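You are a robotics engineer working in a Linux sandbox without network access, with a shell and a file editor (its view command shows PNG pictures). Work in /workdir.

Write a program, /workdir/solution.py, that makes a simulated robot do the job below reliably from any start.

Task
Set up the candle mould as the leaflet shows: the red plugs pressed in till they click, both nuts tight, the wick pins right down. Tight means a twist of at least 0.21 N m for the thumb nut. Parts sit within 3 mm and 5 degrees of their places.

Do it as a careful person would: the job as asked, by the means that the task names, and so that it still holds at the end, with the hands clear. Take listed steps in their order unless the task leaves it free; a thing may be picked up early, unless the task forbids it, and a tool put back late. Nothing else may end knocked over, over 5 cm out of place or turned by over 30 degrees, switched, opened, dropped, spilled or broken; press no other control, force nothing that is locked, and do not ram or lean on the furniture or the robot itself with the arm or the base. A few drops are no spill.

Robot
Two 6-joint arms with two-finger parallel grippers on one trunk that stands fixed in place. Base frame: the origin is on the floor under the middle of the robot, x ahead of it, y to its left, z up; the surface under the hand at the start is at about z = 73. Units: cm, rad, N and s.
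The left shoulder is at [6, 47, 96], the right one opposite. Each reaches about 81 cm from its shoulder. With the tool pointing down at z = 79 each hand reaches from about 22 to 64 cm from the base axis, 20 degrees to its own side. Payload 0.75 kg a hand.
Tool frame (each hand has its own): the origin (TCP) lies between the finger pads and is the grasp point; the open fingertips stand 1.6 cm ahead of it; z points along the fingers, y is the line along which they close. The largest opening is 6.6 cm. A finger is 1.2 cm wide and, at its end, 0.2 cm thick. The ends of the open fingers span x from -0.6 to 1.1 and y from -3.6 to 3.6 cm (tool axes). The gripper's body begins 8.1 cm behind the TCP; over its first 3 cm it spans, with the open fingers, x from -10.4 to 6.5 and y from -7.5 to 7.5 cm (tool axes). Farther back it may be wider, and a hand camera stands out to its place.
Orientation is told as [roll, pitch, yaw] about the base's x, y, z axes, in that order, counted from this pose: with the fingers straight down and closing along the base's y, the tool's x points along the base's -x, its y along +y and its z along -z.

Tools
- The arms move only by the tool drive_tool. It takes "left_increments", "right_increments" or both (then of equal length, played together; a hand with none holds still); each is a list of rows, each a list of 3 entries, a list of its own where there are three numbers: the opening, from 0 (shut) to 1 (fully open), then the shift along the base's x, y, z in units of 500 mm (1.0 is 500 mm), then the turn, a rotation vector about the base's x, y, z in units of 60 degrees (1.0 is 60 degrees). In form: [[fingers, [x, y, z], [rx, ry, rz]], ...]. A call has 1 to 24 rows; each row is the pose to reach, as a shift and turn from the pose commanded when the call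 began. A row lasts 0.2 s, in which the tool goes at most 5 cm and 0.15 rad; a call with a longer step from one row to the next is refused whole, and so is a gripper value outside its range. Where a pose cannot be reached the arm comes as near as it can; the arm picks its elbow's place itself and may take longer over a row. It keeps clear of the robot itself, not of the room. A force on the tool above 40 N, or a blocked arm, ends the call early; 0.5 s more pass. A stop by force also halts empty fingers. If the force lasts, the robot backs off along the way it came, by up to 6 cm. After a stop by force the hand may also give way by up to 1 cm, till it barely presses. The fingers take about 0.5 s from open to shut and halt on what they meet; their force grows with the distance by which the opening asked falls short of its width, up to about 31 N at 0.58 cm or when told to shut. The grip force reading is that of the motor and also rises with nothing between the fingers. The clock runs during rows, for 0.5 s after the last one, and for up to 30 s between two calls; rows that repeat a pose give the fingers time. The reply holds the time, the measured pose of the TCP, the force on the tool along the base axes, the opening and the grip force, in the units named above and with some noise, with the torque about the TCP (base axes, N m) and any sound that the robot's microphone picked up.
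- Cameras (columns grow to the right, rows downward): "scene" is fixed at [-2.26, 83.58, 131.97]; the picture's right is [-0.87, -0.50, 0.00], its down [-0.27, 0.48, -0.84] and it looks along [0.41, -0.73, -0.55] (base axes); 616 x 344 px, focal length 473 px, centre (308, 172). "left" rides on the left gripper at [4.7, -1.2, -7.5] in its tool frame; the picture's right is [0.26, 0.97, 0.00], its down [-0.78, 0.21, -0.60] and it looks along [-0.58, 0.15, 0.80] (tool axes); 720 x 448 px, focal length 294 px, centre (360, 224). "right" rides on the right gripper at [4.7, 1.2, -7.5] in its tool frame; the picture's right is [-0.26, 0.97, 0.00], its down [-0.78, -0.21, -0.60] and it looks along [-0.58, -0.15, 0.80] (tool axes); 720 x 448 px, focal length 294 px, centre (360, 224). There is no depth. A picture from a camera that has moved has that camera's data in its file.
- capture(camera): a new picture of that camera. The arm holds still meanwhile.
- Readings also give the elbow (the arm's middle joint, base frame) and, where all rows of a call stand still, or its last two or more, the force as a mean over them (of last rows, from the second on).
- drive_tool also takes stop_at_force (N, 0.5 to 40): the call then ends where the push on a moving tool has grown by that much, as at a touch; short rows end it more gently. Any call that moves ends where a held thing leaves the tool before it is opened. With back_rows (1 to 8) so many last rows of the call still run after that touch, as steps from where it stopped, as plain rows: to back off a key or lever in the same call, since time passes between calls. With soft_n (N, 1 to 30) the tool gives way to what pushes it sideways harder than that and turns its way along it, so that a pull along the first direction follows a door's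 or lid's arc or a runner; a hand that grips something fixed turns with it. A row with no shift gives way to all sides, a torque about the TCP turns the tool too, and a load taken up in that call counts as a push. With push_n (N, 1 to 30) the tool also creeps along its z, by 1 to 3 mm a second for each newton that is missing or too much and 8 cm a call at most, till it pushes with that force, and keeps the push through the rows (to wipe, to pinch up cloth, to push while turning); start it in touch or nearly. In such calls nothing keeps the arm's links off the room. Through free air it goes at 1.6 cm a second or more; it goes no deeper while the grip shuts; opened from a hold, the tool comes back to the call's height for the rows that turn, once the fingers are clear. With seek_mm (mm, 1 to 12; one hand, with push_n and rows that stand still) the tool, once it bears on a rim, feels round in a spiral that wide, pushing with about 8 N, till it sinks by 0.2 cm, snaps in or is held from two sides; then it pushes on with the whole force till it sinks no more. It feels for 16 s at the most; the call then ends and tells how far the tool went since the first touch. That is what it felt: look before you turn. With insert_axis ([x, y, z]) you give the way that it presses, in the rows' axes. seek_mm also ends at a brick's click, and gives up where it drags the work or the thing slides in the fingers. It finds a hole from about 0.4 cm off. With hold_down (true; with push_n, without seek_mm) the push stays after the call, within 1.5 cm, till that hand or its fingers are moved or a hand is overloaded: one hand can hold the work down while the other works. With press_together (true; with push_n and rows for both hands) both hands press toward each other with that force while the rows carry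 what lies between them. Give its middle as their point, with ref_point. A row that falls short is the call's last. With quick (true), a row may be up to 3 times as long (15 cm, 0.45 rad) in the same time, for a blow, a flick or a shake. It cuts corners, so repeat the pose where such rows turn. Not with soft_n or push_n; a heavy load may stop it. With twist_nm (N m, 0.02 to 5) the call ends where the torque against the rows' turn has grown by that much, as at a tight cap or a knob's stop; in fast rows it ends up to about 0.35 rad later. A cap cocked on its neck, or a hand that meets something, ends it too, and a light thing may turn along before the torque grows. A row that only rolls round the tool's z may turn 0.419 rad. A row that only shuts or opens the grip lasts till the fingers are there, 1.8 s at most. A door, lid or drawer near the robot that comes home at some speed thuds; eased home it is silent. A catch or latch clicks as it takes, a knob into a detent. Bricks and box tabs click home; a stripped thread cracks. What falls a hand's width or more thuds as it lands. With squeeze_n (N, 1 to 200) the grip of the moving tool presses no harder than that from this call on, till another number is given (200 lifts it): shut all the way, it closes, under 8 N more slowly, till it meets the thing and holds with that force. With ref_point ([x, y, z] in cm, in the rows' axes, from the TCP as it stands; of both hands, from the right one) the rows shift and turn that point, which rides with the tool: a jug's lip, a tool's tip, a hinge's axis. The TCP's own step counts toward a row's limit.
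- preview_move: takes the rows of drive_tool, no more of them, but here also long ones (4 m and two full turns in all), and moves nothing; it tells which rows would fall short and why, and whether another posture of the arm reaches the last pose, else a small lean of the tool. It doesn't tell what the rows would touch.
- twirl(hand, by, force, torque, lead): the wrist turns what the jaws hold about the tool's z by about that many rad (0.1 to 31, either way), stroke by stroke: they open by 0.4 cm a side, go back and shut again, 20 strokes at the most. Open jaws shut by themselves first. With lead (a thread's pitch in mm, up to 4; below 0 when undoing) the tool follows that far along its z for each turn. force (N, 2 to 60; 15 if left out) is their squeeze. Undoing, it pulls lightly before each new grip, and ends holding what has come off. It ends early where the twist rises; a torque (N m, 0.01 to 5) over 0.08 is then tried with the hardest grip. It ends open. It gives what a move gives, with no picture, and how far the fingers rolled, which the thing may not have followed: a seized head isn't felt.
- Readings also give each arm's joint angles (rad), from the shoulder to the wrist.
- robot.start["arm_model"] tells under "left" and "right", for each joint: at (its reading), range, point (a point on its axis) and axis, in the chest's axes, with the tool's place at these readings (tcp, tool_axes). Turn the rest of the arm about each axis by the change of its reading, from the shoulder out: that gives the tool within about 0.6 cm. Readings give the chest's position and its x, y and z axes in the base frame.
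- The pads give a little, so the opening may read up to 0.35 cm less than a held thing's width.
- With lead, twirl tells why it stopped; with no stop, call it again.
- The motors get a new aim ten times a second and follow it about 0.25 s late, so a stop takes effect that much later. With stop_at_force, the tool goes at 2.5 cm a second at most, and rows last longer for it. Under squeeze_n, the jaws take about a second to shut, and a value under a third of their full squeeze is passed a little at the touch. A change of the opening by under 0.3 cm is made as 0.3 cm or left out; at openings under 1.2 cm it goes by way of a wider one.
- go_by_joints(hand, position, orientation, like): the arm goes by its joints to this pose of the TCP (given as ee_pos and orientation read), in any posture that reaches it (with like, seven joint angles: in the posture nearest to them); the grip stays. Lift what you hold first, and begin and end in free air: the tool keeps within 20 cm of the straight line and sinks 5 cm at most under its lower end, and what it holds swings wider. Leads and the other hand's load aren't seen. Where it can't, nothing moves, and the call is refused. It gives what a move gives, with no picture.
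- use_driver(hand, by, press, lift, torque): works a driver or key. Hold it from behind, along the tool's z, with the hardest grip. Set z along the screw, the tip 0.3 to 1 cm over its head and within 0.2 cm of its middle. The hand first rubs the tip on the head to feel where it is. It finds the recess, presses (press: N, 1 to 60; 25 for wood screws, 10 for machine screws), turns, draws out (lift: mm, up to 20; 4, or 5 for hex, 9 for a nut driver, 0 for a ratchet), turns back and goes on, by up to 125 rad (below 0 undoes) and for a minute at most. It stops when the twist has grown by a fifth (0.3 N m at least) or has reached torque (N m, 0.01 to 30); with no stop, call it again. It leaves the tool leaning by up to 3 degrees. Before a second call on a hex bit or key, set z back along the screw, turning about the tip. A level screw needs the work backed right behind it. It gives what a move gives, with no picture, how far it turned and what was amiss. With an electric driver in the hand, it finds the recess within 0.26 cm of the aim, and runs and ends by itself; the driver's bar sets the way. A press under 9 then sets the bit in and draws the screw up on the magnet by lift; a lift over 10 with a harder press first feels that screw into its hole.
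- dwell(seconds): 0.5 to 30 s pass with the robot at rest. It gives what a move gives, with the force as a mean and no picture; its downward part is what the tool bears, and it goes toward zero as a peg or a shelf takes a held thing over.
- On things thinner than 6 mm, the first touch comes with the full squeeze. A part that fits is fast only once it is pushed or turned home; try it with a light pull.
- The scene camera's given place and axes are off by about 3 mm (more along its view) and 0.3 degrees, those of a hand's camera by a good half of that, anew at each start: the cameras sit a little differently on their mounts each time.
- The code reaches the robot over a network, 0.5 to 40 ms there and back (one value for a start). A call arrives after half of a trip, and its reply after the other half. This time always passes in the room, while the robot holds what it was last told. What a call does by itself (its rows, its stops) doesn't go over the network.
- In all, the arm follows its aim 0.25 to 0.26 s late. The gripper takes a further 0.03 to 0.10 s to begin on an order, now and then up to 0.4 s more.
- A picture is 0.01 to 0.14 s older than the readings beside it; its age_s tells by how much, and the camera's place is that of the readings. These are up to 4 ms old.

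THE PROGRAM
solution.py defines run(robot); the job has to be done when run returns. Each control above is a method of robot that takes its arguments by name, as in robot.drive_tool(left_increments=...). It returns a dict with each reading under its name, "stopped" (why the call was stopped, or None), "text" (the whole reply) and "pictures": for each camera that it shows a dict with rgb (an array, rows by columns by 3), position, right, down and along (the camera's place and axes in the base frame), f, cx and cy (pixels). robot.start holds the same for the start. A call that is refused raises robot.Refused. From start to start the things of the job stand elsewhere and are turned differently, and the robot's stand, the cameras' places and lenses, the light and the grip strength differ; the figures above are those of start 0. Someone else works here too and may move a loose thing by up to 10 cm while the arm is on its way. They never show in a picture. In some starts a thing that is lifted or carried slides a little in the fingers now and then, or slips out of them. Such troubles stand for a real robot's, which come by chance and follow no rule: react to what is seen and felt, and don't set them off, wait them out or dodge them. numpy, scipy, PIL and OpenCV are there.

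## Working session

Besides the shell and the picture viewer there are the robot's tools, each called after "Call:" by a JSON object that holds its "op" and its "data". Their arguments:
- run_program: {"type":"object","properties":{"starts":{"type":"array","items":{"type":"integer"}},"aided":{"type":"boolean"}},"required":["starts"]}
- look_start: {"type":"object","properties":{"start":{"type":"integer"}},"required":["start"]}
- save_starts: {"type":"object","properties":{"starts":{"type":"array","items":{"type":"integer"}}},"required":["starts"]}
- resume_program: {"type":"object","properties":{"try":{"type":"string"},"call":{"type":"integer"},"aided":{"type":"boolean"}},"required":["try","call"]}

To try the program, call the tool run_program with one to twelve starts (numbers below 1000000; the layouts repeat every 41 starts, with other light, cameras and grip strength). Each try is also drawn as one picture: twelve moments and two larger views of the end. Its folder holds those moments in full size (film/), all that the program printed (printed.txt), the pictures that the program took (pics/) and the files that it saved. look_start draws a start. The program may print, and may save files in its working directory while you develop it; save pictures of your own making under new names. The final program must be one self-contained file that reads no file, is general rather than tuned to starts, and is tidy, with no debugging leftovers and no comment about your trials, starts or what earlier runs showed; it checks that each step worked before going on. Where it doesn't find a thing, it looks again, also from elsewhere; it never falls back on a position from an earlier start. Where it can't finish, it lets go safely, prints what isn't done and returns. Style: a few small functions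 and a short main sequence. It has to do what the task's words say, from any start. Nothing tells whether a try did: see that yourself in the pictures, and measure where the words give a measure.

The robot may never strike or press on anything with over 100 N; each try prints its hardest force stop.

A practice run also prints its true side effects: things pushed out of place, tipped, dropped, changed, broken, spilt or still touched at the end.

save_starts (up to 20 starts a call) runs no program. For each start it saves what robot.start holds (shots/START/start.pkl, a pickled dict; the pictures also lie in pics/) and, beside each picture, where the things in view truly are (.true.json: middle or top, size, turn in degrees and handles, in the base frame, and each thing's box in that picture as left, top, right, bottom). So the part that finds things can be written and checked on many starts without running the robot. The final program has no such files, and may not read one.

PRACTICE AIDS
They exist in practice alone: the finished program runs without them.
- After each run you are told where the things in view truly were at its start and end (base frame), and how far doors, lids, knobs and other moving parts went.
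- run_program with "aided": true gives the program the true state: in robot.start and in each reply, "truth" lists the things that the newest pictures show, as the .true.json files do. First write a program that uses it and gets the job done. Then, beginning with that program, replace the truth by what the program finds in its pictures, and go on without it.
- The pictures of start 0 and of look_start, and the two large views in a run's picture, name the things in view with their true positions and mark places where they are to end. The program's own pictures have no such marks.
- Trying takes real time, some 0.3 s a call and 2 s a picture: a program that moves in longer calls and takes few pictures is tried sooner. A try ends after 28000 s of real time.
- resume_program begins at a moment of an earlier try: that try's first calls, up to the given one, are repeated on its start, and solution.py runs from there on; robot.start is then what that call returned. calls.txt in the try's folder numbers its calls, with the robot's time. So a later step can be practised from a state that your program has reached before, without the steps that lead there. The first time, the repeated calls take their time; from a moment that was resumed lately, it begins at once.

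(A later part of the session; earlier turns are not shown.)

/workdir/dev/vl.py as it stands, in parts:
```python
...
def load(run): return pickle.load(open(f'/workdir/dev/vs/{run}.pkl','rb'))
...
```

```bash
cd /workdir; cat dev/harness.py; cat dev/sol_full.py; cat dev/vl.py; cat dev/mkviews.py; ls; ls dev; ls runs 2>/dev/null | tail -30
```

```text
import pickle,cv2,time,numpy as np
np.set_printoptions(precision=2,suppress=True,linewidth=200)
def pack(r):
    r=dict(r)
    if r.get('pictures'): r['pictures']={k:dict(p,rgb=cv2.imencode('.png',p['rgb'],[cv2.IMWRITE_PNG_COMPRESSION,1])[1]) for k,p in r['pictures'].items()}
    return r
def unpack(r):
    r=dict(r)
    if r.get('pictures'): r['pictures']={k:dict(p,rgb=cv2.imdecode(p['rgb'],1)) for k,p in r['pictures'].items()}
    return r
import os,core
def now():
    open('tick','w').write('x'); return os.stat('tick').st_mtime
class Rec:
    """records all calls"""
    def __init__(s,robot,n=0):
        s.robot=robot; s.start=robot.start; s.Refused=robot.Refused; s.f=open('calls.pkl','wb'); s.n=n; s.t={}; s.last=now(); s.truth=s.start.get('truth')
        pickle.dump(('start',{},pack(s.start)),s.f)
    def nut(s,j,arm,nut,hold,tag,truth=False):
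        P=arm.tool()@np.linalg.inv(hold.tool()); r=arm.reply; h=arm.side
        print('     ',tag,r['time_s'],(P[:3,3]-(0,nut.pose[1,3],13.73)).round(2),round(core.heading(P)/core.DEG),'F',r[h+'_contact_force'],'T',r[h+'_ft_torque'],arm.width,r[h+'_finger_force'],'clicks',j.clicks(),sum(a.heard.count('pop') for a in j.arms),end=' ')
        if truth and s.truth:
            s.capture(camera=h); print([(t['centre'][2],t['yaw']) for t in s.truth if t['name']=='thumb nut' and t['centre'][2]>76],end='')
        print()
    def checkpoint(s,j,name,extra): j.extra=extra; save(j,name)
    def tell(s,j,arm,P,kind=None):
        kind=kind or arm.held.kind; name,h={'plug':('rubber plug',1.2),'tube':('mould tube',4.25),'pan':('pouring pan',.7),'bar':('wick bar',.6),'nut':('thumb nut',.75),'pin':('wick pin',6.5)}[kind.name]
        a=j.arms[0]; o=(a.mount[:3,3]-a.geometry.root()[:3,3]); o=np.array([round((o[0]-.2)/5)*5+.2,round(o[1]/5)*5,73])
        c=core.apply(P,(0,0,h)); t=[x for x in s.truth if x['name']==name]
        if not t: return
        x=min(t,key=lambda x:np.linalg.norm(np.array(x['centre'])-o-c)); print('         true-est',((np.array(x['centre'])-o-c)*10).round(1),x['yaw'],x['tilt'])
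    def __getattr__(s,name):
        def call(**k):
            t=now(); a=s.t.setdefault('cpu',[0,0]); a[1]+=t-s.last; r=getattr(s.robot,name)(**k); s.n+=1; a=s.t.setdefault(name,[0,0]); a[0]+=1; s.last=now(); a[1]+=s.last-t
            if r.get('truth'): s.truth=r['truth']
            pickle.dump((name,k,pack(r)),s.f); s.f.flush(); return r
        return call
def calls(run):
    f=open(f'/workdir/runs/{run}/calls.pkl','rb'); L=[]
    while True:
        try: L.append(pickle.load(f))
        except EOFError: return L
class End(BaseException): pass
class Replay:
    class Refused(Exception): pass
    def __init__(s,run,n=0):
        s.L=calls(run); s.start=unpack(s.L[0][2]); s.n=n; s.k=0; s.truth=None
    def __getattr__(s,name):
        def call(**k):
            s.k+=1; s.n+=1
            if s.k>=len(s.L) or s.L[s.k][0]!=name: raise End(f'{s.k} {name}')
            r=unpack(s.L[s.k][2]); s.truth=r.get('truth') or s.truth; return r
        return call
import io,core
NAMES=['PLUGS','TUBES','PANS','BARS','NUTS','PINS']
class P(pickle.Pickler):
    def persistent_id(s,o):
        if isinstance(o,(Rec,Replay)): return 'robot'
        if isinstance(o,core.Kind): return NAMES[core.KINDS.index(o)]
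def save(job,name):
    P(open(f'state_{name}.pkl','wb')).dump((job,job.robot.n)); print('== checkpoint',name,'call',job.robot.n,'t',max(a.reply['time_s'] for a in job.arms),{k:(v[0],round(v[1])) for k,v in job.robot.t.items()})
def restore(run,name,robot):
    class U(pickle.Unpickler):
        def persistent_load(s,i): return robot if i=='robot' else getattr(core,i)
    job,n=U(open(f'/workdir/runs/{run}/state_{name}.pkl','rb')).load(); robot.n=n; return job
def extra(r): return [l for l in r['text'].split('\n') if not l.startswith(('left_','right_','time','chest'))]
import os
for v in ('OMP_NUM_THREADS','OPENBLAS_NUM_THREADS'): os.environ[v]='1'
import sys; sys.path.insert(0,'/workdir/dev')
import core, traceback
from harness import *
cv2.setNumThreads(1)
def run(robot):
    r=Rec(robot); so=sys.stdout; sys.stdout=open('log.txt','w',buffering=1)
    try: core.run(r)
    except Exception: traceback.print_exc(file=sys.stdout); raise
    finally:
        sys.stdout=so
        print(''.join(l for l in open('log.txt') if not l.startswith((' ','=','left','right','leaflet'))))
import os
for v in ('OMP_NUM_THREADS','OPENBLAS_NUM_THREADS'): os.environ[v]='1'
from harness import *
from core import *
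import glob
cv2.setNumThreads(1)
TN={'plug':('rubber plug',1.2),'tube':('mould tube',4.25),'pan':('pouring pan',.7),'bar':('wick bar',.6),'nut':('thumb nut',.75),'pin':('wick pin',6.5)}
KN={k.name:k for k in KINDS}
def load(run): return pickle.load(open(f'/workdir/dev/vs/{run}.pkl','rb'))
def runs(p='*'): return [os.path.basename(f)[:-4] for f in sorted(glob.glob(f'/workdir/dev/vs/{p}.pkl'))]
def view(d): return View(dict(d['png'],rgb=cv2.imdecode(d['png']['rgb'],1)),d['camera'],d['screens'])
def solids(d,skip=None): return np.vstack([d['fixtures'],d['other']]+[KN[k].shape.placed(T) for k,T,h,held in d['parts'] if not held and k!=skip])
def true(d,kind): return [(np.array(t['centre'])-d['origin'],t['yaw'],t['tilt']) for t in d['truth'] if t['name']==TN[kind][0]]
def overlay(v,items,S=2,sol=()):
    im=cv2.resize(v.rgb,None,fx=S,fy=S,interpolation=cv2.INTER_CUBIC)
    for shape,T,c in items:
        eye=apply(inv(T),v.camera[:3,3]); rows=shape.outline(eye); rows=rows[~hidden(rows[:,:3],eye,shape.faces,-0.03)]
        P=apply(T,rows[:,:3]); P=P[v.shows(P,sol)]
        for p in v.project(P): cv2.circle(im,tuple(np.rint((p+.5)*S-.5).astype(int).tolist()),2,c,-1)
    return im
import os,sys
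for v in ('OMP_NUM_THREADS','OPENBLAS_NUM_THREADS'): os.environ[v]='1'
import importlib; core=importlib.import_module(sys.argv[1]); sys.modules['core']=core
from harness import *
import io,contextlib,inspect
cv2.setNumThreads(1)
class R(Replay):
    def checkpoint(s,*a): pass
    def tell(s,*a): pass
    def nut(s,j,arm,nut,hold,tag,truth=False):
        if truth and s.truth: s.capture(camera=arm.side)
for run in sys.argv[2:]:
    core.RANDOM=np.random.default_rng(0); out=[]; r=R(run); r.truth=r.start.get('truth'); old=core.Bench.look
    def look(j,arm):
        v=old(j,arm); a=j.arms[0]; o=(a.mount[:3,3]-a.geometry.root()[:3,3]); o=np.array([round((o[0]-.2)/5)*5+.2,round(o[1]/5)*5,73])
        out.append(dict(n=r.n,side=arm.side,camera=v.camera,screens=v.screens,lens=arm.lens,width=arm.width,why=[f.function for f in inspect.stack()[1:5]],held=arm.held and arm.held.kind.name,grip=arm.grip,
            parts=[(p.kind.name,p.pose,p.home,any(p is a.held for a in j.arms)) for p in j.parts],fixtures=j.fixtures,other=j.other(arm).solids(),origin=o,truth=r.truth,png=r.L[r.k][2]['pictures'][arm.side]))
        return v
    core.Bench.look=look
    try:
        with contextlib.redirect_stdout(io.StringIO()): core.run(r)
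    except End as e: print('end',e)
    core.Bench.look=old
    print(run,r.k,len(r.L),len(out)); pickle.dump(out,open(f'vs/{run}.pkl','wb'))
dev
mont.py
pics
runs
shots
solution.py
src
start0
stats.py
v
__pycache__
ba.py
brute.py
brute2.py
cal.py
core.py
core_025.py
core_026.py
draw.py
dry.py
dryrun.py
ds.py
fake.py
fing.py
fr.py
fr2.py
fr3.py
geo.pkl
harness.py
ih.py
jl.py
kerr.pkl
kerr.py
kerr2.py
kin.py
ko.py
leaf.json
leaf.py
lf.py
lg.py
lib0.py
lib1.py
mk.sh
mkviews.py
nr.py
o1.txt
o2.txt
pic.py
pl2.py
plan.py
pw.py
sheet.py
sl.py
sol_full.py
sol_pipeline.py
src_v1
src_v2
src_v3
t1.py
t10.py
t11.py
t12.py
t13.py
t14.py
t15.py
t16.py
t17.py
t2.py
t3.py
t4.py
t5.py
t6.py
t7.py
t8.py
t9.py
vl.py
vs
019_start3
020_start29
021_start12
022_start12
023_start12
024_start34
024_start39
024_start6
025_start0
025_start12
025_start18
025_start28
025_start3
025_start33
025_start34
025_start39
025_start5
025_start6
026_start10
026_start14
026_start16
026_start26
026_start31
026_start36
026_start44
026_start47
026_start59
026_start7
026_start74
026_start75
```

```bash
cd /workdir/dev; cat sl.py; python sl.py '02[56]*' 2>&1 | tail -60; cat lg.py; cat pic.py; df -h /workdir | tail -1; du -sh ../runs
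```

```text
from harness import *
import glob,os,sys
for d in sorted(glob.glob('../runs/'+(sys.argv[1] if len(sys.argv)>1 else '*'))):
    run=os.path.basename(d)
    if not os.path.exists(d+'/calls.pkl'): continue
    try: L=calls(run)
    except Exception as e: print(run,e); continue
    grab=None; ng=0
    for n,(name,k,r) in enumerate(L):
        if name!='drive_tool': continue
        s='left' if 'left_increments' in k else 'right'
        if 'squeeze_n' in k: grab=(n,r['time_s'],r[s+'_ee_pos'],r[s+'_grip_width']); ng+=1
        t=r.get('text','')
        if 'left the tool' in t or 'thud' in t: print(run,n,'grab#',ng,grab,'now',r['time_s'],r[s+'_ee_pos'],r[s+'_grip_width'],[e[:110] for e in extra(r) if 'joints allow' not in e])
    print(run,'grabs',ng)
025_start0 184 grab# 6 (182, 362.6, [56.84, 12.38, 80.73], 3.31) now 365.8 [56.71, 12.63, 92.24] 0.0 ['stopped in row 5 (left hand): the held thing left the tool; the commanded pose is now the measured one']
025_start0 grabs 63
025_start12 814 grab# 66 (811, 1768.4, [55.29, -16.57, 88.68], 2.72) now 1782.2 [57.22, -17.57, 89.43] 0.0 ['stopped in row 7 (right hand): the held thing left the tool; the commanded pose is now the measured one']
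025_start12 grabs 74
025_start18 grabs 12
025_start28 316 grab# 13 (314, 640.8, [34.82, -0.64, 74.91], 2.9) now 645.0 [45.06, -7.12, 90.7] 0.0 ['heard: thud', 'stopped in row 8 (right hand): the held thing left the tool; the commanded pose is now the measured one']
025_start28 grabs 51
025_start3 grabs 3
025_start33 126 grab# 3 (98, 207.1, [49.86, 21.17, 76.35], 2.84) now 255.5 [49.66, -5.74, 78.01] 3.58 ['stopped in row 4 (left hand): the held thing left the tool; the commanded pose is now the measured one']
025_start33 grabs 3
025_start34 98 grab# 3 (97, 197.9, [32.57, 32.27, 76.0], 3.37) now 200.4 [32.31, 32.37, 77.83] 0.0 ['stopped in row 4 (left hand): the held thing left the tool; the commanded pose is now the measured one']
025_start34 grabs 12
025_start39 grabs 49
025_start5 grabs 55
025_start6 grabs 3
026_start10 grabs 16
026_start14 88 grab# 2 (79, 166.2, [34.9, 18.55, 77.1], 2.42) now 183.7 [48.34, -9.96, 79.71] 0.0 ['stopped in row 4 (right hand): the held thing left the tool; the commanded pose is now the measured one']
026_start14 grabs 27
026_start16 150 grab# 6 (148, 281.0, [43.87, -36.93, 80.73], 3.36) now 284.1 [43.91, -36.76, 96.11] 0.0 ['stopped in row 6 (right hand): the held thing left the tool; the commanded pose is now the measured one']
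026_start16 grabs 55
026_start26 grabs 39
026_start31 grabs 59
026_start36 grabs 53
026_start44 grabs 17
026_start47 143 grab# 5 (141, 284.1, [52.53, -20.41, 80.98], 3.28) now 287.6 [51.26, -15.29, 93.14] 0.0 ['stopped in row 6 (right hand): the held thing left the tool; the commanded pose is now the measured one']
026_start47 236 grab# 10 (225, 420.0, [24.7, -24.14, 75.34], 3.48) now 442.2 [45.17, -22.11, 90.4] 0.0 ['stopped in row 6 (right hand): the held thing left the tool; the commanded pose is now the measured one']
026_start47 274 grab# 12 (273, 507.2, [51.22, 16.2, 74.71], 2.91) now 508.5 [51.17, 16.21, 76.42] 1.41 ['stopped in row 3 (left hand): the held thing left the tool; the commanded pose is now the measured one']
026_start47 grabs 41
026_start59 255 grab# 9 (253, 497.2, [36.21, -17.4, 81.11], 3.3) now 500.5 [35.97, -17.21, 95.24] 0.0 ['stopped in row 5 (right hand): the held thing left the tool; the commanded pose is now the measured one']
026_start59 272 grab# 10 (270, 526.0, [54.95, -43.63, 80.99], 3.34) now 529.3 [54.48, -43.54, 98.62] 0.0 ['stopped in row 6 (right hand): the held thing left the tool; the commanded pose is now the measured one']
026_start59 grabs 10
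026_start7 grabs 46
026_start74 238 grab# 10 (237, 465.5, [32.88, -5.63, 74.75], 5.15) now 467.0 [32.78, -5.54, 76.57] 0.0 ['stopped in row 5 (right hand): the held thing left the tool; the commanded pose is now the measured one']
026_start74 335 grab# 15 (333, 635.2, [35.32, 0.2, 74.51], 2.72) now 639.4 [40.92, -4.7, 89.46] 0.0 ['stopped in row 7 (right hand): the held thing left the tool; the commanded pose is now the measured one']
026_start74 grabs 22
026_start75 grabs 41
import sys
from harness import *
L=calls(sys.argv[1]); a=int(sys.argv[2]) if len(sys.argv)>2 else 1; b=int(sys.argv[3]) if len(sys.argv)>3 else 10**6
for n,(name,k,r) in list(enumerate(L))[a:b]:
    if name=='capture': print(n,name,k); continue
    s='left' if 'left_increments' in k or k.get('hand')=='left' else 'right'
    rows=k.get(s+'_increments')
    print(n,name[:5],s[0],r['time_s'],len(rows) if rows else '',(np.array(rows[-1][1])*50).round(2) if rows else '',r[s+'_ee_pos'],r[s+'_orientation'],r.get(s+'_mean force',r[s+'_contact_force']),r[s+'_grip_width'],r[s+'_finger_force'],{a:b for a,b in k.items() if 'incr' not in a},[e for e in extra(r) if 'joints allow' not in e])
import sys
from harness import *
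# usage: pic.py out run:call[:x0,y0,x1,y1] ...
out=sys.argv[1]; ims=[]; cache={}
for a in sys.argv[2:]:
    p=a.split(':'); L=cache.get(p[0]) or cache.setdefault(p[0],calls(p[0]))
    n=int(p[1])
    while not L[n][2].get('pictures'): n+=1
    r=unpack(L[n][2]); im=list(r['pictures'].values())[0]['rgb']
    if len(p)>2: x0,y0,x1,y1=map(int,p[2].split(',')); im=im[y0:y1,x0:x1]
    s=640/im.shape[1]; im=cv2.resize(im,None,fx=s,fy=s,interpolation=cv2.INTER_CUBIC)
    cv2.putText(im,f'{p[0]}:{n}',(5,18),0,.6,(255,255,0),2); ims.append(im)
h=max(i.shape[0] for i in ims); ims=[np.pad(i,((0,h-i.shape[0]),(0,640-i.shape[1]),(0,0))) for i in ims]
c=2 if len(ims)<=4 else 3
ims+= [0*ims[0]]*(-len(ims)%c)
cv2.imwrite(f'/workdir/v/{out}.png',np.vstack([np.hstack(ims[i:i+c]) for i in range(0,len(ims),c)])[...,::-1])
/dev/vda        252G  5.5G   76G   7% /
3.6G	../runs
```

```bash
cd /workdir/runs; for r in 026_*; do echo == $r; grep -v '^ ' $r/log.txt | grep -v '^==\|^left\|^right\|^leaflet' ; grep -c SLID $r/log.txt; done; ls 026_start59; cat 026_start59/printed.txt | tail -20
```

```text
== 026_start10
Not done: the fingers get no hold on a nut. Still to be put in place: pins.
0
== 026_start14
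Trying again, since stopped in row 4 (right hand): the held thing left the tool; the commanded pose is now the measured one.
Not done: the fingers get no hold on a nut. Still to be put in place: pins.
0
== 026_start16
Trying again, since stopped in row 6 (right hand): the held thing left the tool; the commanded pose is now the measured one.
Not done: a plug does not sit right. Still to be put in place: nothing.
0
== 026_start26
Trying again, since the fingers got no good hold of a plug.
Not done: a plug does not sit right. Still to be put in place: nothing.
0
== 026_start31
The candle mould is set up.
0
== 026_start36
The candle mould is set up.
0
== 026_start44
Trying again, since a plug is not where it was.
Not done: the fingers get no hold on a nut. Still to be put in place: pins.
0
== 026_start47
Trying again, since stopped in row 6 (right hand): the held thing left the tool; the commanded pose is now the measured one.
Trying again, since stopped in row 6 (right hand): the held thing left the tool; the commanded pose is now the measured one.
Trying again, since stopped in row 3 (left hand): the held thing left the tool; the commanded pose is now the measured one.
Not done: the fingers get no hold on a nut. Still to be put in place: pins.
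1
== 026_start59
Trying again, since stopped in row 5 (right hand): the held thing left the tool; the commanded pose is now the measured one.
Trying again, since stopped in row 6 (right hand): the held thing left the tool; the commanded pose is now the measured one.
Not done: a tube could not be put in its place. Still to be put in place: tubes, pan, bar, nuts, pins.
0
== 026_start7
Not done: a plug does not sit right. Still to be put in place: nothing.
0
== 026_start74
Trying again, since stopped in row 5 (right hand): the held thing left the tool; the commanded pose is now the measured one.
Trying again, since stopped in row 7 (right hand): the held thing left the tool; the commanded pose is now the measured one.
Trying again, since a nut is not where it was.
Not done: a nut could not be put in its place. Still to be put in place: nuts, pins.
1
== 026_start75
Trying again, since the fingers got no good hold of a plug.
Not done: a plug does not sit right. Still to be put in place: nothing.
0
calls.pkl
calls.txt
film
film.png
log.txt
pics
printed.txt
solution.py
state_explored.pkl
state_plug.pkl
state_trouble.pkl
tick
Trying again, since stopped in row 5 (right hand): the held thing left the tool; the commanded pose is now the measured one.
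Trying again, since stopped in row 6 (right hand): the held thing left the tool; the commanded pose is now the measured one.
Not done: a tube could not be put in its place. Still to be put in place: tubes, pan, bar, nuts, pins.
```

```bash
cd /workdir/runs; for r in 026_start31 026_start16 026_start7 026_start36 026_start75 026_start26; do echo == $r; grep -A200 'checkpoint down' $r/log.txt | grep 'wind\|turned\|TIGHT' | awk '/wind/{printf "%s/%s ",$3,$4; next}{print "\n   ",$1,$2,$3,$4,$5,$(NF-3),$(NF-2),$(NF-1),$NF}' | head -40; done
```

```text
== 026_start31
-0.0/2.69 -0.01/2.69 0.02/2.69 0.01/2.69 0.01/2.69 0.03/2.69 0.01/2.69 0.02/2.69 -0.0/2.69 0.02/2.69 0.06/2.69 0.02/2.69 
    turned 48.00 9-21 idle 0.07 [(87.5, -106.0), (87.4, -58.0)]
0.02/2.69 -0.01/2.69 0.01/2.69 0.02/2.69 0.0/2.69 -0.05/2.69 -0.01/2.69 0.03/2.69 0.01/2.69 -0.02/2.69 0.03/2.69 -0.0/2.69 
    turned 48.00 0-12 idle 0.07 [(87.5, 164.0), (87.4, -58.0)]
0.0/2.69 0.02/2.69 0.02/2.69 0.02/2.69 -0.0/2.69 0.03/2.69 
    turned 49.00 0-6 idle 0.10 [(87.4, 119.0), (87.4, -58.0)]
0.09/2.69 0.11/2.69 0.03/2.69 0.18/2.69 0.27/2.69 0.35/2.69 
    TIGHT 49.00 9-15 idle 0.40 [(87.5, 119.0), (87.4, -102.0)]
0.13/2.69 0.09/2.69 0.11/2.69 0.09/2.69 0.1/2.69 0.08/2.69 0.05/2.69 0.11/2.69 0.13/2.69 0.08/2.69 0.36/2.69 
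    TIGHT 50.83 0-11 idle 0.43 [(87.4, 39.0), (87.4, -102.0)]
== 026_start16
0.05/2.69 0.11/2.69 0.01/2.69 -0.01/2.69 0.02/2.69 -0.0/2.69 -0.03/2.69 0.01/2.69 -0.01/2.69 -0.04/2.69 -0.01/2.69 0.01/2.69 
    turned 48.00 0-12 idle 0.07 [(87.5, -139.0), (87.5, -129.0)]
0.01/2.69 -0.01/2.69 -0.01/2.69 -0.02/2.69 -0.02/2.69 -0.02/2.69 -0.03/2.69 0.03/2.69 -0.03/2.69 0.01/2.69 -0.05/2.69 -0.01/2.69 0.02/2.69 0.0/2.69 0.08/2.69 0.09/2.69 0.12/2.69 0.18/2.69 
    turned 49.00 6-24 idle 0.26 [(87.5, -139.0), (87.4, 97.0)]
0.12/2.69 0.18/2.69 0.18/2.69 0.14/2.69 0.14/2.69 0.11/2.69 0.03/2.69 0.12/2.69 0.05/2.69 0.24/2.69 0.19/2.69 0.23/2.69 
    turned 50.00 0-12 idle 0.29 [(87.4, 133.0), (87.4, 97.0)]
0.35/2.69 
    TIGHT 49.17 12-13 idle 0.43 [(87.4, 133.0), (87.4, 91.0)]
0.35/2.71 
    TIGHT 50.17 0-1 idle 0.40 [(87.4, 126.0), (87.4, 91.0)]
== 026_start7
-0.01/2.69 -0.05/2.69 -0.02/2.69 0.0/2.69 -0.01/2.69 0.01/2.69 -0.0/2.69 -0.02/2.69 -0.03/2.69 -0.01/2.69 0.04/2.69 -0.02/2.69 
    turned 48.00 12-24 idle 0.04 [(87.4, 127.0), (87.5, -36.0)]
-0.01/2.69 0.03/2.69 0.03/2.69 -0.02/2.69 0.03/2.69 0.02/2.69 0.01/2.69 -0.02/2.69 0.0/2.69 0.01/2.69 -0.01/2.69 0.02/2.69 0.02/2.69 0.02/2.69 0.06/2.69 0.14/2.69 0.06/2.71 0.15/2.71 
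    turned 49.00 0-18 idle 0.22 [(87.5, 127.0), (87.4, -171.0)]
0.11/2.69 0.13/2.69 0.15/2.69 0.24/2.69 0.18/2.69 0.23/2.69 0.29/2.69 0.27/2.69 0.31/2.69 
    TIGHT 49.50 12-21 idle 0.38 [(87.4, 61.0), (87.4, -171.0)]
0.27/2.69 0.24/2.69 0.27/2.69 0.24/2.71 0.26/2.71 0.31/2.71 
    TIGHT 50.00 0-6 idle 0.37 [(87.4, 61.0), (87.4, 146.0)]
== 026_start36
0.02/2.69 0.01/2.69 -0.01/2.69 -0.05/2.69 -0.02/2.69 -0.0/2.69 -0.03/2.69 -0.0/2.69 0.02/2.69 -0.04/2.69 -0.01/2.69 0.01/2.69 
    turned 48.00 3-15 idle 0.08 [(87.5, 172.0), (87.4, 69.0)]
0.02/2.69 -0.01/2.69 0.03/2.69 -0.04/2.69 0.02/2.69 -0.04/2.69 0.0/2.69 0.04/2.69 -0.01/2.69 0.0/2.69 0.08/2.69 0.09/2.69 0.09/2.69 0.09/2.69 0.18/2.69 0.14/2.69 0.18/2.69 0.28/2.69 
    turned 49.00 6-24 idle 0.34 [(87.4, 38.0), (87.4, 69.0)]
0.21/2.69 0.13/2.69 0.19/2.69 0.22/2.69 0.15/2.69 0.2/2.69 0.21/2.69 0.26/2.69 0.28/2.69 0.22/2.69 0.28/2.72 0.39/2.72 
    TIGHT 50.00 3-15 idle 0.46 [(87.4, 38.0), (87.4, -19.0)]
0.45/2.72 
    TIGHT 49.17 12-13 idle 0.50 [(87.4, 33.0), (87.4, -19.0)]
== 026_start75
0.03/2.69 -0.01/2.69 -0.04/2.69 -0.01/2.69 -0.02/2.69 -0.0/2.69 -0.01/2.69 -0.03/2.69 -0.01/2.69 -0.01/2.69 0.03/2.69 0.01/2.69 
    turned 48.00 12-24 idle 0.07 [(87.5, 120.0), (87.5, 9.0)]
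-0.0/2.69 -0.01/2.69 0.02/2.69 -0.02/2.69 -0.02/2.69 -0.0/2.69 -0.04/2.69 -0.01/2.69 0.02/2.69 -0.01/2.69 0.02/2.69 0.04/2.69 0.05/2.69 0.06/2.69 0.14/2.69 0.14/2.69 0.17/2.69 0.21/2.69 
    turned 49.00 9-27 idle 0.27 [(87.5, 120.0), (87.4, -125.0)]
0.12/2.69 0.07/2.69 0.18/2.69 0.18/2.69 0.2/2.69 0.2/2.69 0.22/2.69 0.22/2.69 0.23/2.69 0.26/2.69 0.29/2.69 0.33/2.69 
    TIGHT 50.00 12-24 idle 0.39 [(87.4, 33.0), (87.4, -125.0)]
0.36/2.69 
    TIGHT 49.17 9-10 idle 0.42 [(87.4, 33.0), (87.4, -131.0)]
== 026_start26
-0.02/2.69 -0.01/2.69 -0.02/2.69 -0.01/2.69 -0.02/2.69 0.01/2.69 -0.02/2.69 -0.03/2.69 -0.02/2.69 -0.05/2.69 -0.03/2.69 -0.01/2.69 
    turned 48.00 12-24 idle 0.06 [(87.5, 120.0), (87.5, -14.0)]
0.01/2.69 -0.02/2.69 -0.01/2.69 -0.01/2.69 -0.01/2.69 -0.01/2.69 -0.01/2.69 -0.03/2.69 -0.0/2.69 0.02/2.69 0.03/2.69 0.01/2.69 0.01/2.69 0.05/2.69 0.09/2.69 0.05/2.69 0.05/2.69 0.09/2.69 
    turned 49.00 6-24 idle 0.15 [(87.5, 120.0), (87.4, -148.0)]
0.05/2.69 0.05/2.69 0.13/2.69 0.07/2.69 0.1/2.69 0.2/2.69 0.16/2.69 0.21/2.69 0.25/2.69 0.28/2.69 0.29/2.69 0.34/2.69 
    TIGHT 50.00 12-24 idle 0.41 [(87.4, 33.0), (87.4, -148.0)]
0.27/2.69 0.26/2.69 0.29/2.69 0.34/2.69 
    TIGHT 49.67 12-16 idle 0.40 [(87.4, 33.0), (87.4, -176.0)]
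```

```bash
cd /workdir/runs; grep 'turned\|screw\|corners' 026_start31/log.txt | cut -c1-170 | head -40; grep 'turned\|screw\|corners' 026_start47/log.txt | cut -c1-170 | tail -12
```

```text
  screw left 42 105.0 {('l', 28): 60.0, ('l', 35): 90.0, ('l', 42): 105.0, ('r', 35): 60.0, ('r', 42): 75.0}
  screw right 10 285.0 {('r', 10): 285.0, ('r', 20): 225.0, ('r', 28): 210.0, ('r', 35): 210.0}
      turned 2.00 0-12 idle 0.09 716.1 [-0.04 -0.02 -0.24] -84 F [-2.5, 1.2, -1.8] T [0.01, -0.19, 0.08] 2.69 16.4 clicks 4 0 
      turned 4.00 0-12 idle 0.05 732.3 [-0.04 -0.11  0.07] -84 F [-1.7, 0.9, 0.3] T [-0.03, -0.16, 0.04] 2.72 13.0 clicks 4 0 
      turned 6.00 0-12 idle 0.10 748.3 [-0.02 -0.13  0.17] -84 F [-2.3, 0.4, -0.3] T [0.05, -0.1, 0.09] 2.72 12.7 clicks 4 0 
      turned 8.00 0-12 idle 0.06 764.6 [-0.02 -0.15  0.14] -84 F [-1.8, -1.2, -1.3] T [0.01, -0.1, 0.05] 2.72 13.3 clicks 4 0 
      turned 10.00 0-12 idle 0.06 780.5 [-0.03 -0.1  -0.12] -84 F [-2.9, 0.5, -1.4] T [0.08, 0.04, 0.05] 2.72 12.7 clicks 4 0 
      turned 12.00 0-12 idle 0.10 796.3 [-0.03 -0.1   0.04] -84 F [-2.7, -0.3, -0.6] T [0.02, -0.03, 0.08] 2.72 12.8 clicks 4 0 
      turned 14.00 0-12 idle 0.07 812.3 [-0.04 -0.12  0.06] -84 F [-3.5, 1.9, -1.5] T [-0.06, -0.12, 0.05] 2.72 12.8 clicks 4 0 
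      turned 16.00 0-12 idle 0.01 828.1 [-0.01 -0.19 -0.05] -84 F [-0.5, -1.8, -0.8] T [0.01, -0.04, 0.01] 2.72 12.7 clicks 4 0 
      turned 18.00 0-12 idle 0.07 844.0 [-0.02 -0.12  0.04] -84 F [-3.0, 1.1, -0.5] T [0.0, -0.12, 0.06] 2.72 12.5 clicks 4 0 
      turned 20.00 0-12 idle 0.03 860.1 [ 0.01 -0.22  0.11] -84 F [-3.9, 2.8, 1.1] T [0.01, -0.13, 0.02] 2.72 13.1 clicks 4 0 
      turned 22.00 0-12 idle 0.10 876.0 [-0.02 -0.2   0.12] -84 F [-2.2, 0.1, -0.5] T [0.01, -0.17, 0.09] 2.72 12.6 clicks 4 0 
      turned 24.00 0-12 idle 0.10 892.2 [-0.03 -0.16 -0.13] -84 F [-3.6, 0.4, -0.4] T [-0.01, -0.12, 0.08] 2.72 13.1 clicks 4 0 
      turned 26.00 0-12 idle 0.10 908.1 [-0.03 -0.1   0.1 ] -84 F [-5.3, 3.1, 0.2] T [0.05, -0.08, 0.07] 2.72 12.7 clicks 4 0 
      turned 28.00 0-12 idle 0.05 924.1 [ 0.   -0.25  0.09] -84 F [-3.6, 0.9, -0.2] T [0.03, -0.15, 0.04] 2.72 12.2 clicks 4 0 
      turned 30.00 0-12 idle 0.05 940.0 [-0.02 -0.26  0.09] -84 F [-1.2, 0.3, -0.2] T [0.0, -0.15, 0.05] 2.72 13.4 clicks 4 0 
      turned 32.00 0-12 idle 0.09 956.3 [-0.04 -0.24 -0.22] -84 F [-1.6, -0.6, -2.3] T [0.07, -0.05, 0.08] 2.72 13.2 clicks 4 0 
      turned 34.00 0-12 idle 0.08 972.3 [-0.03 -0.23 -0.18] -84 F [-2.7, 1.6, -0.4] T [-0.01, -0.11, 0.07] 2.72 12.6 clicks 4 0 
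      turned 36.00 0-12 idle 0.07 988.2 [ 0.01 -0.33  0.12] -84 F [-0.2, -1.3, -1.3] T [0.01, -0.09, 0.07] 2.72 13.1 clicks 4 0 
      turned 38.00 0-12 idle 0.05 1004.4 [-0.02 -0.24 -0.03] -84 F [-4.5, 1.9, -0.5] T [-0.08, -0.04, 0.03] 2.72 13.3 clicks 4 0 
      turned 40.00 0-12 idle 0.07 1020.5 [-0.01 -0.3   0.07] -84 F [-3.4, 1.8, -0.3] T [0.0, -0.16, 0.06] 2.72 13.0 clicks 4 0 
      turned 42.00 0-12 idle 0.05 1036.5 [-0.01 -0.19 -0.  ] -84 F [-4.6, 2.2, -0.9] T [-0.09, -0.01, 0.03] 2.72 13.2 clicks 4 0 
      turned 44.00 0-12 idle 0.07 1052.4 [-0.01 -0.29 -0.1 ] -84 F [-3.1, 0.1, -0.8] T [-0.02, -0.15, 0.06] 2.72 13.5 clicks 4 0 [(87.5, -16.0), (88.2, -55.0)]
      turned 46.00 0-12 idle 0.09 1069.0 [ 0.   -0.3  -0.01] -84 F [-3.0, 0.8, 0.4] T [-0.06, -0.02, 0.08] 2.72 13.2 clicks 4 0 [(87.5, -105.0), (88.2, -55.0)]
      corners 2.92
      turned 5.00 3-33 idle 0.03 1108.7 [ 0.04  0.08 -0.18] -81 F [-1.8, -1.3, -0.8] T [0.06, -0.07, 0.03] 2.69 14.9 clicks 4 0 
      turned 10.00 3-33 idle 0.00 1127.6 [ 0.06 -0.08 -0.09] -82 F [-2.1, -1.4, 0.0] T [-0.04, -0.11, 0.01] 2.72 12.5 clicks 4 0 
      turned 15.00 3-33 idle 0.08 1146.4 [ 0.04 -0.07 -0.12] -82 F [-3.1, -1.5, -0.4] T [-0.03, -0.17, 0.09] 2.72 12.7 clicks 4 0 
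      turned 20.00 3-33 idle 0.07 1165.4 [ 0.04 -0.07 -0.12] -81 F [-2.1, -1.9, 0.0] T [-0.07, -0.08, 0.08] 2.72 13.1 clicks 4 0 
      turned 25.00 3-33 idle 0.06 1184.3 [ 0.05 -0.11 -0.11] -82 F [-2.8, -1.9, 1.0] T [0.02, -0.17, 0.07] 2.72 13.0 clicks 4 0 
      turned 30.00 3-33 idle 0.04 1203.1 [ 0.05 -0.09 -0.01] -82 F [-2.7, -1.2, 0.9] T [0.06, -0.04, 0.05] 2.72 12.6 clicks 4 0 
      turned 35.00 3-33 idle 0.04 1221.9 [ 0.07 -0.11 -0.02] -82 F [-3.3, -3.2, 0.1] T [-0.03, -0.13, 0.05] 2.72 12.5 clicks 4 0 
      turned 40.00 3-33 idle 0.07 1240.8 [ 0.05 -0.11 -0.05] -82 F [-2.6, -1.6, -1.1] T [0.05, -0.06, 0.08] 2.72 12.4 clicks 4 0 
      turned 45.00 3-33 idle 0.06 1259.4 [ 0.08 -0.11 -0.1 ] -82 F [-3.2, -2.4, 1.0] T [0.05, -0.17, 0.07] 2.72 12.7 clicks 4 0 [(87.5, -106.0), (87.5, 76.0)]
      turned 46.00 15-21 idle 0.04 1269.6 [-0.13  0.    0.03] 9 F [-2.2, -1.7, 0.2] T [0.04, 0.04, 0.04] 2.72 13.5 clicks 4 0 [(87.5, -106.0), (87.5, 31.0)]
      turned 48.00 9-21 idle 0.07 1298.7 [-0.04  0.01  0.02] 8 F [-3.1, -1.7, 0.6] T [0.24, -0.15, 0.07] 2.69 32.7 clicks 4 0 [(87.5, -106.0), (87.4, -58.0)]
      turned 48.00 0-12 idle 0.07 1340.9 [-0.02 -0.16 -0.27] -84 F [-1.6, -0.1, -1.2] T [-0.06, -0.26, 0.06] 2.69 32.9 clicks 4 0 [(87.5, 164.0), (87.4, -58.0)]
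      turned 49.00 0-6 idle 0.10 1358.1 [ 0.05 -0.05 -0.14] -39 F [7.0, -5.8, -2.0] T [0.13, -0.06, 0.1] 2.69 33.0 clicks 4 0 [(87.4, 119.0), (87.4, -58.0)]
      turned 38.00 0-18 idle 0.08 815.2 [ 0.   -0.08 -0.15] -111 F [-2.1, 0.4, -0.4] T [0.06, -0.05, 0.08] 2.73 13.1 clicks 4 0 
      turned 41.00 0-18 idle 0.10 830.2 [-0.02 -0.1  -0.1 ] -112 F [-4.5, 2.2, 0.1] T [-0.13, -0.16, 0.1] 2.73 12.2 clicks 4 0 
      turned 44.00 0-18 idle 0.06 845.4 [-0.   -0.09  0.01] -112 F [-2.9, 2.1, -0.1] T [-0.12, -0.2, 0.06] 2.73 12.7 clicks 4 0 [(87.5, 91.0), (88.2, 91.0)]
      turned 46.00 0-12 idle 0.04 859.4 [ 0.01 -0.09 -0.08] -67 F [-0.6, 0.7, -0.5] T [0.02, -0.19, 0.04] 2.73 12.9 clicks 4 0 [(87.5, 1.0), (88.2, 91.0)]
      corners 2.86
      turned 5.00 3-33 idle 0.07 896.9 [ 0.06 -0.09 -0.33] -76 F [-2.2, -2.6, 0.4] T [0.08, -0.15, 0.08] 2.66 13.6 clicks 4 0 
      corners 2.82
      corners 2.88
      turned 10.00 3-33 idle 0.06 925.8 [ 0.08 -0.12 -0.36] -76 F [-0.9, -1.9, 0.2] T [-0.03, -0.07, 0.07] 2.68 14.3 clicks 4 0 
      corners 2.84
      corners 2.88
      corners 2.86
```

```bash
cd /workdir/dev; (time python mkviews.py core_026 026_start59 026_start74) 2>&1 | tail -8; python - <<'E'
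from vl import *
for r in ('026_start59','026_start74'):
    D=load(r)
    print(r,[(d['n'],d['side'][0],d['why'][1][:6]) for d in D if d['n']>(255 if r[-2:]=='59' else 330)])
    print([t for t in D[-1]['truth']][:30])
E
```

```text
026_start59 750 751 278
026_start74 515 516 109

real	3m5.925s
user	3m2.646s
sys	0m3.084s
026_start59 [(261, 'r', 'search'), (263, 'r', 'search'), (265, 'r', 'search'), (267, 'r', 'pick'), (278, 'r', 'search'), (280, 'r', 'search'), (282, 'r', 'search'), (286, 'l', 'search'), (288, 'l', 'search'), (290, 'l', 'search'), (292, 'l', 'search'), (294, 'l', 'search'), (296, 'l', 'search'), (298, 'l', 'search'), (300, 'l', 'search'), (302, 'l', 'search'), (304, 'l', 'search'), (306, 'l', 'search'), (309, 'r', 'search'), (311, 'r', 'search'), (313, 'r', 'search'), (315, 'r', 'search'), (317, 'r', 'search'), (319, 'r', 'search'), (321, 'r', 'search'), (323, 'r', 'search'), (325, 'r', 'search'), (327, 'r', 'search'), (329, 'r', 'search'), (331, 'r', 'search'), (333, 'r', 'search'), (335, 'r', 'search'), (340, 'l', 'search'), (342, 'l', 'search'), (344, 'l', 'search'), (346, 'l', 'search'), (348, 'l', 'search'), (350, 'l', 'search'), (352, 'l', 'search'), (354, 'l', 'search'), (356, 'l', 'search'), (358, 'l', 'search'), (360, 'l', 'search'), (362, 'l', 'search'), (364, 'l', 'search'), (366, 'l', 'search'), (369, 'r', 'search'), (371, 'r', 'search'), (373, 'r', 'search'), (375, 'r', 'search'), (377, 'r', 'search'), (379, 'r', 'search'), (381, 'r', 'search'), (383, 'r', 'search'), (385, 'r', 'search'), (387, 'r', 'search'), (389, 'r', 'search'), (391, 'r', 'search'), (393, 'r', 'search'), (395, 'r', 'search'), (400, 'l', 'search'), (402, 'l', 'search'), (404, 'l', 'search'), (406, 'l', 'search'), (408, 'l', 'search'), (410, 'l', 'search'), (412, 'l', 'search'),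 (414, 'l', 'search'), (416, 'l', 'search'), (418, 'l', 'search'), (420, 'l', 'search'), (422, 'l', 'search'), (424, 'l', 'search'), (426, 'l', 'search'), (429, 'r', 'search'), (431, 'r', 'search'), (433, 'r', 'search'), (435, 'r', 'search'), (437, 'r', 'search'), (439, 'r', 'search'), (441, 'r', 'search'), (443, 'r', 'search'), (445, 'r', 'search'), (447, 'r', 'search'), (449, 'r', 'search'), (451, 'r', 'search'), (453, 'r', 'search'), (455, 'r', 'search'), (460, 'l', 'search'), (462, 'l', 'search'), (464, 'l', 'search'), (466, 'l', 'search'), (468, 'l', 'search'), (470, 'l', 'search'), (472, 'l', 'search'), (474, 'l', 'search'), (476, 'l', 'search'), (478, 'l', 'search'), (480, 'l', 'search'), (482, 'l', 'search'), (484, 'l', 'search'), (486, 'l', 'search'), (489, 'r', 'search'), (491, 'r', 'search'), (493, 'r', 'search'), (495, 'r', 'search'), (497, 'r', 'search'), (499, 'r', 'search'), (501, 'r', 'search'), (503, 'r', 'search'), (505, 'r', 'search'), (507, 'r', 'search'), (509, 'r', 'search'), (511, 'r', 'search'), (513, 'r', 'search'), (515, 'r', 'search'), (520, 'l', 'search'), (522, 'l', 'search'), (524, 'l', 'search'), (526, 'l', 'search'), (528, 'l', 'search'), (530, 'l', 'search'), (532, 'l', 'search'), (534, 'l', 'search'), (536, 'l', 'search'), (538, 'l', 'search'), (540, 'l', 'search'), (542, 'l', 'search'), (544, 'l', 'search'), (546, 'l', 'search'), (549, 'r', 'search'), (551, 'r', 'search'), (553, 'r', 'search'), (555, 'r', 'search'), (557, 'r', 'search'), (559, 'r', 'search'), (561, 'r', 'search'), (563, 'r', 'search'), (565, 'r', 'search'), (567, 'r', 'search'), (569, 'r', 'search'), (571, 'r', 'search'), (573, 'r', 'search'), (575, 'r', 'search'), (580, 'l', 'search'), (582, 'l', 'search'), (584, 'l', 'search'), (586, 'l', 'search'), (588, 'l', 'search'),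 (590, 'l', 'search'), (592, 'l', 'search'), (594, 'l', 'search'), (596, 'l', 'search'), (598, 'l', 'search'), (600, 'l', 'search'), (602, 'l', 'search'), (604, 'l', 'search'), (606, 'l', 'search'), (609, 'r', 'search'), (611, 'r', 'search'), (613, 'r', 'search'), (615, 'r', 'search'), (617, 'r', 'search'), (619, 'r', 'search'), (621, 'r', 'search'), (623, 'r', 'search'), (625, 'r', 'search'), (627, 'r', 'search'), (629, 'r', 'search'), (631, 'r', 'search'), (633, 'r', 'search'), (635, 'r', 'search'), (640, 'l', 'search'), (642, 'l', 'search'), (644, 'l', 'search'), (646, 'l', 'search'), (648, 'l', 'search'), (650, 'l', 'search'), (652, 'l', 'search'), (654, 'l', 'search'), (656, 'l', 'search'), (658, 'l', 'search'), (660, 'l', 'search'), (662, 'l', 'search'), (664, 'l', 'search'), (666, 'l', 'search'), (669, 'r', 'search'), (671, 'r', 'search'), (673, 'r', 'search'), (675, 'r', 'search'), (677, 'r', 'search'), (679, 'r', 'search'), (681, 'r', 'search'), (683, 'r', 'search'), (685, 'r', 'search'), (687, 'r', 'search'), (689, 'r', 'search'), (691, 'r', 'search'), (693, 'r', 'search'), (695, 'r', 'search'), (700, 'l', 'search'), (702, 'l', 'search'), (704, 'l', 'search'), (706, 'l', 'search'), (708, 'l', 'search'), (710, 'l', 'search'), (712, 'l', 'search'), (714, 'l', 'search'), (716, 'l', 'search'), (718, 'l', 'search'), (720, 'l', 'search'), (722, 'l', 'search'), (724, 'l', 'search'), (726, 'l', 'search'), (729, 'r', 'search'), (731, 'r', 'search'), (733, 'r', 'search'), (735, 'r', 'search'), (737, 'r', 'search'), (739, 'r', 'search'), (741, 'r', 'search'), (743, 'r', 'search'), (745, 'r', 'search'), (747, 'r', 'search'), (749, 'r', 'search')]
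[{'name': 'pouring pan', 'centre': [35.8, 1.9, 73.7], 'size': [27.0, 5.2, 1.4], 'yaw': -90.0, 'tilt': 0, 'foot_top_z': [73.0, 74.4]}, {'name': 'wick bar', 'centre': [61.5, 17.9, 73.6], 'size': [27.0, 2.0, 1.2], 'yaw': 96.0, 'tilt': 0, 'foot_top_z': [73.0, 74.2]}, {'name': 'mould tube', 'centre': [61.2, -39.7, 74.7], 'size': [3.5, 3.5, 8.5], 'yaw': 120.0, 'tilt': 90, 'foot_top_z': [73.0, 76.5]}, {'name': 'wick pin', 'centre': [63.2, -19.5, 80.0], 'size': [1.4, 1.4, 13.0], 'yaw': -90.0, 'tilt': 1, 'foot_top_z': [73.5, 86.5]}, {'name': 'mould tube', 'centre': [34.3, -22.8, 74.7], 'size': [3.5, 3.5, 8.5], 'yaw': -15.0, 'tilt': 90, 'foot_top_z': [72.3, 77.2]}, {'name': 'wick pin', 'centre': [63.2, -22.9, 80.0], 'size': [1.4, 1.4, 13.0], 'yaw': -90.0, 'tilt': 1, 'foot_top_z': [73.5, 86.5]}, {'name': 'mould tube', 'centre': [55.3, 2.5, 79.9], 'size': [3.5, 3.5, 8.5], 'yaw': 165.0, 'tilt': 0, 'foot_top_z': [75.6, 84.1]}, {'name': 'wick pin', 'centre': [63.2, -26.3, 80.0], 'size': [1.4, 1.4, 13.0], 'yaw': -90.0, 'tilt': 1, 'foot_top_z': [73.5, 86.5]}, {'name': 'mould tube', 'centre': [55.2, 7.5, 79.9], 'size': [3.5, 3.5, 8.5], 'yaw': 167.0, 'tilt': 0, 'foot_top_z': [75.6, 84.1]}, {'name': 'wick pin', 'centre': [63.2, -29.7, 80.0], 'size': [1.4, 1.4, 13.0], 'yaw': -90.0, 'tilt': 1, 'foot_top_z': [73.5, 86.5]}, {'name': 'rubber plug', 'centre': [55.2, 2.5, 75.4], 'size': [4.0, 4.0, 2.4], 'yaw': -52.0, 'tilt': 0, 'foot_top_z': [74.2, 76.6]}, {'name': 'rubber plug', 'centre': [55.2, -2.5, 75.4], 'size': [4.0, 4.0, 2.4], 'yaw': -5.0, 'tilt': 0, 'foot_top_z': [74.2, 76.6]}, {'name': 'rubber plug', 'centre': [55.2, 7.5, 75.4], 'size': [4.0, 4.0, 2.4], 'yaw': -66.0, 'tilt': 0, 'foot_top_z': [74.2, 76.6]}, {'name': 'rubber plug', 'centre': [55.2, -7.5, 75.4], 'size': [4.0, 4.0, 2.4], 'yaw':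 96.0, 'tilt': 0, 'foot_top_z': [74.2, 76.6]}, {'name': 'thumb nut', 'centre': [53.2, 21.7, 73.7], 'size': [3.0, 3.0, 1.5], 'yaw': 176.0, 'tilt': 0, 'foot_top_z': [73.0, 74.5]}, {'name': 'thumb nut', 'centre': [48.1, 17.8, 73.7], 'size': [3.0, 3.0, 1.5], 'yaw': 173.0, 'tilt': 0, 'foot_top_z': [73.0, 74.5]}]
026_start74 [(341, 'r', 'search'), (343, 'r', 'search'), (345, 'r', 'search'), (347, 'r', 'pick'), (350, 'r', 'search'), (352, 'r', 'search'), (354, 'r', 'search'), (356, 'r', 'pick'), (362, 'r', 'enter'), (367, 'r', 'enter'), (376, 'r', 'enter'), (381, 'r', 'enter'), (397, 'r', 'move'), (399, 'r', 'check'), (401, 'r', 'pick'), (407, 'r', 'enter'), (416, 'r', 'move'), (418, 'r', 'check'), (420, 'r', 'pick'), (426, 'r', 'enter'), (435, 'r', 'move'), (437, 'r', 'check'), (439, 'r', 'pick'), (445, 'r', 'enter'), (454, 'r', 'move'), (456, 'r', 'check'), (458, 'r', 'pick'), (464, 'r', 'enter'), (472, 'r', 'move'), (474, 'r', 'check'), (476, 'r', 'pick'), (482, 'r', 'enter'), (492, 'r', 'move'), (494, 'r', 'check'), (496, 'r', 'pick'), (502, 'r', 'enter'), (512, 'r', 'move'), (514, 'r', 'check')]
[{'name': 'pouring pan', 'centre': [50.2, -5.1, 84.8], 'size': [27.0, 5.2, 1.4], 'yaw': -90.0, 'tilt': 0, 'foot_top_z': [84.1, 85.5]}, {'name': 'wick bar', 'centre': [50.2, -5.0, 86.1], 'size': [27.0, 2.0, 1.2], 'yaw': 90.0, 'tilt': 0, 'foot_top_z': [85.5, 86.7]}, {'name': 'mould tube', 'centre': [50.2, -12.5, 79.8], 'size': [3.5, 3.5, 8.5], 'yaw': 91.0, 'tilt': 0, 'foot_top_z': [75.6, 84.1]}, {'name': 'wick pin', 'centre': [58.2, -24.5, 80.0], 'size': [1.4, 1.4, 13.0], 'yaw': -90.0, 'tilt': 1, 'foot_top_z': [73.5, 86.5]}, {'name': 'mould tube', 'centre': [50.2, -7.5, 79.8], 'size': [3.5, 3.5, 8.5], 'yaw': 131.0, 'tilt': 0, 'foot_top_z': [75.6, 84.1]}, {'name': 'wick pin', 'centre':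 [58.2, -27.9, 80.0], 'size': [1.4, 1.4, 13.0], 'yaw': -90.0, 'tilt': 1, 'foot_top_z': [73.5, 86.5]}, {'name': 'mould tube', 'centre': [50.1, 2.5, 79.8], 'size': [3.5, 3.5, 8.5], 'yaw': 51.0, 'tilt': 0, 'foot_top_z': [75.6, 84.1]}, {'name': 'wick pin', 'centre': [58.2, -31.3, 80.0], 'size': [1.4, 1.4, 13.0], 'yaw': -90.0, 'tilt': 1, 'foot_top_z': [73.5, 86.5]}, {'name': 'mould tube', 'centre': [50.1, -2.5, 79.8], 'size': [3.5, 3.5, 8.5], 'yaw': -87.0, 'tilt': 0, 'foot_top_z': [75.6, 84.1]}, {'name': 'wick pin', 'centre': [58.2, -34.7, 80.0], 'size': [1.4, 1.4, 13.0], 'yaw': -90.0, 'tilt': 1, 'foot_top_z': [73.5, 86.5]}, {'name': 'rubber plug', 'centre': [50.2, 2.5, 75.4], 'size': [4.0, 4.0, 2.4], 'yaw': -40.0, 'tilt': 0, 'foot_top_z': [74.2, 76.6]}, {'name': 'rubber plug', 'centre': [50.2, -12.5, 75.4], 'size': [4.0, 4.0, 2.4], 'yaw': -36.0, 'tilt': 0, 'foot_top_z': [74.2, 76.6]}, {'name': 'rubber plug', 'centre': [50.2, -2.5, 75.4], 'size': [4.0, 4.0, 2.4], 'yaw': -60.0, 'tilt': 0, 'foot_top_z': [74.2, 76.6]}, {'name': 'rubber plug', 'centre': [50.2, -7.5, 75.4], 'size': [4.0, 4.0, 2.4], 'yaw': -137.0, 'tilt': 0, 'foot_top_z': [74.2, 76.6]}, {'name': 'thumb nut', 'centre': [56.6, 16.0, 73.7], 'size': [3.0, 3.0, 1.5], 'yaw': -101.0, 'tilt': 0, 'foot_top_z': [73.0, 74.5]}, {'name': 'thumb nut', 'centre': [50.2, -16.8, 87.4], 'size': [3.0, 3.0, 1.5], 'yaw': -30.0, 'tilt': 180, 'foot_top_z': [86.7, 88.2]}]
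```

```bash
cd /workdir/dev; python pic.py a 026_start59:263 026_start59:280 026_start74:343 026_start74:356; head -c 1500 ../runs/026_start59/calls.txt | head -5
```

```text
1 0.8 s go_by_joints
2 5.2 s drive_tool
3 5.9 s go_by_joints
4 9.4 s drive_tool
5 13.6 s drive_tool
```

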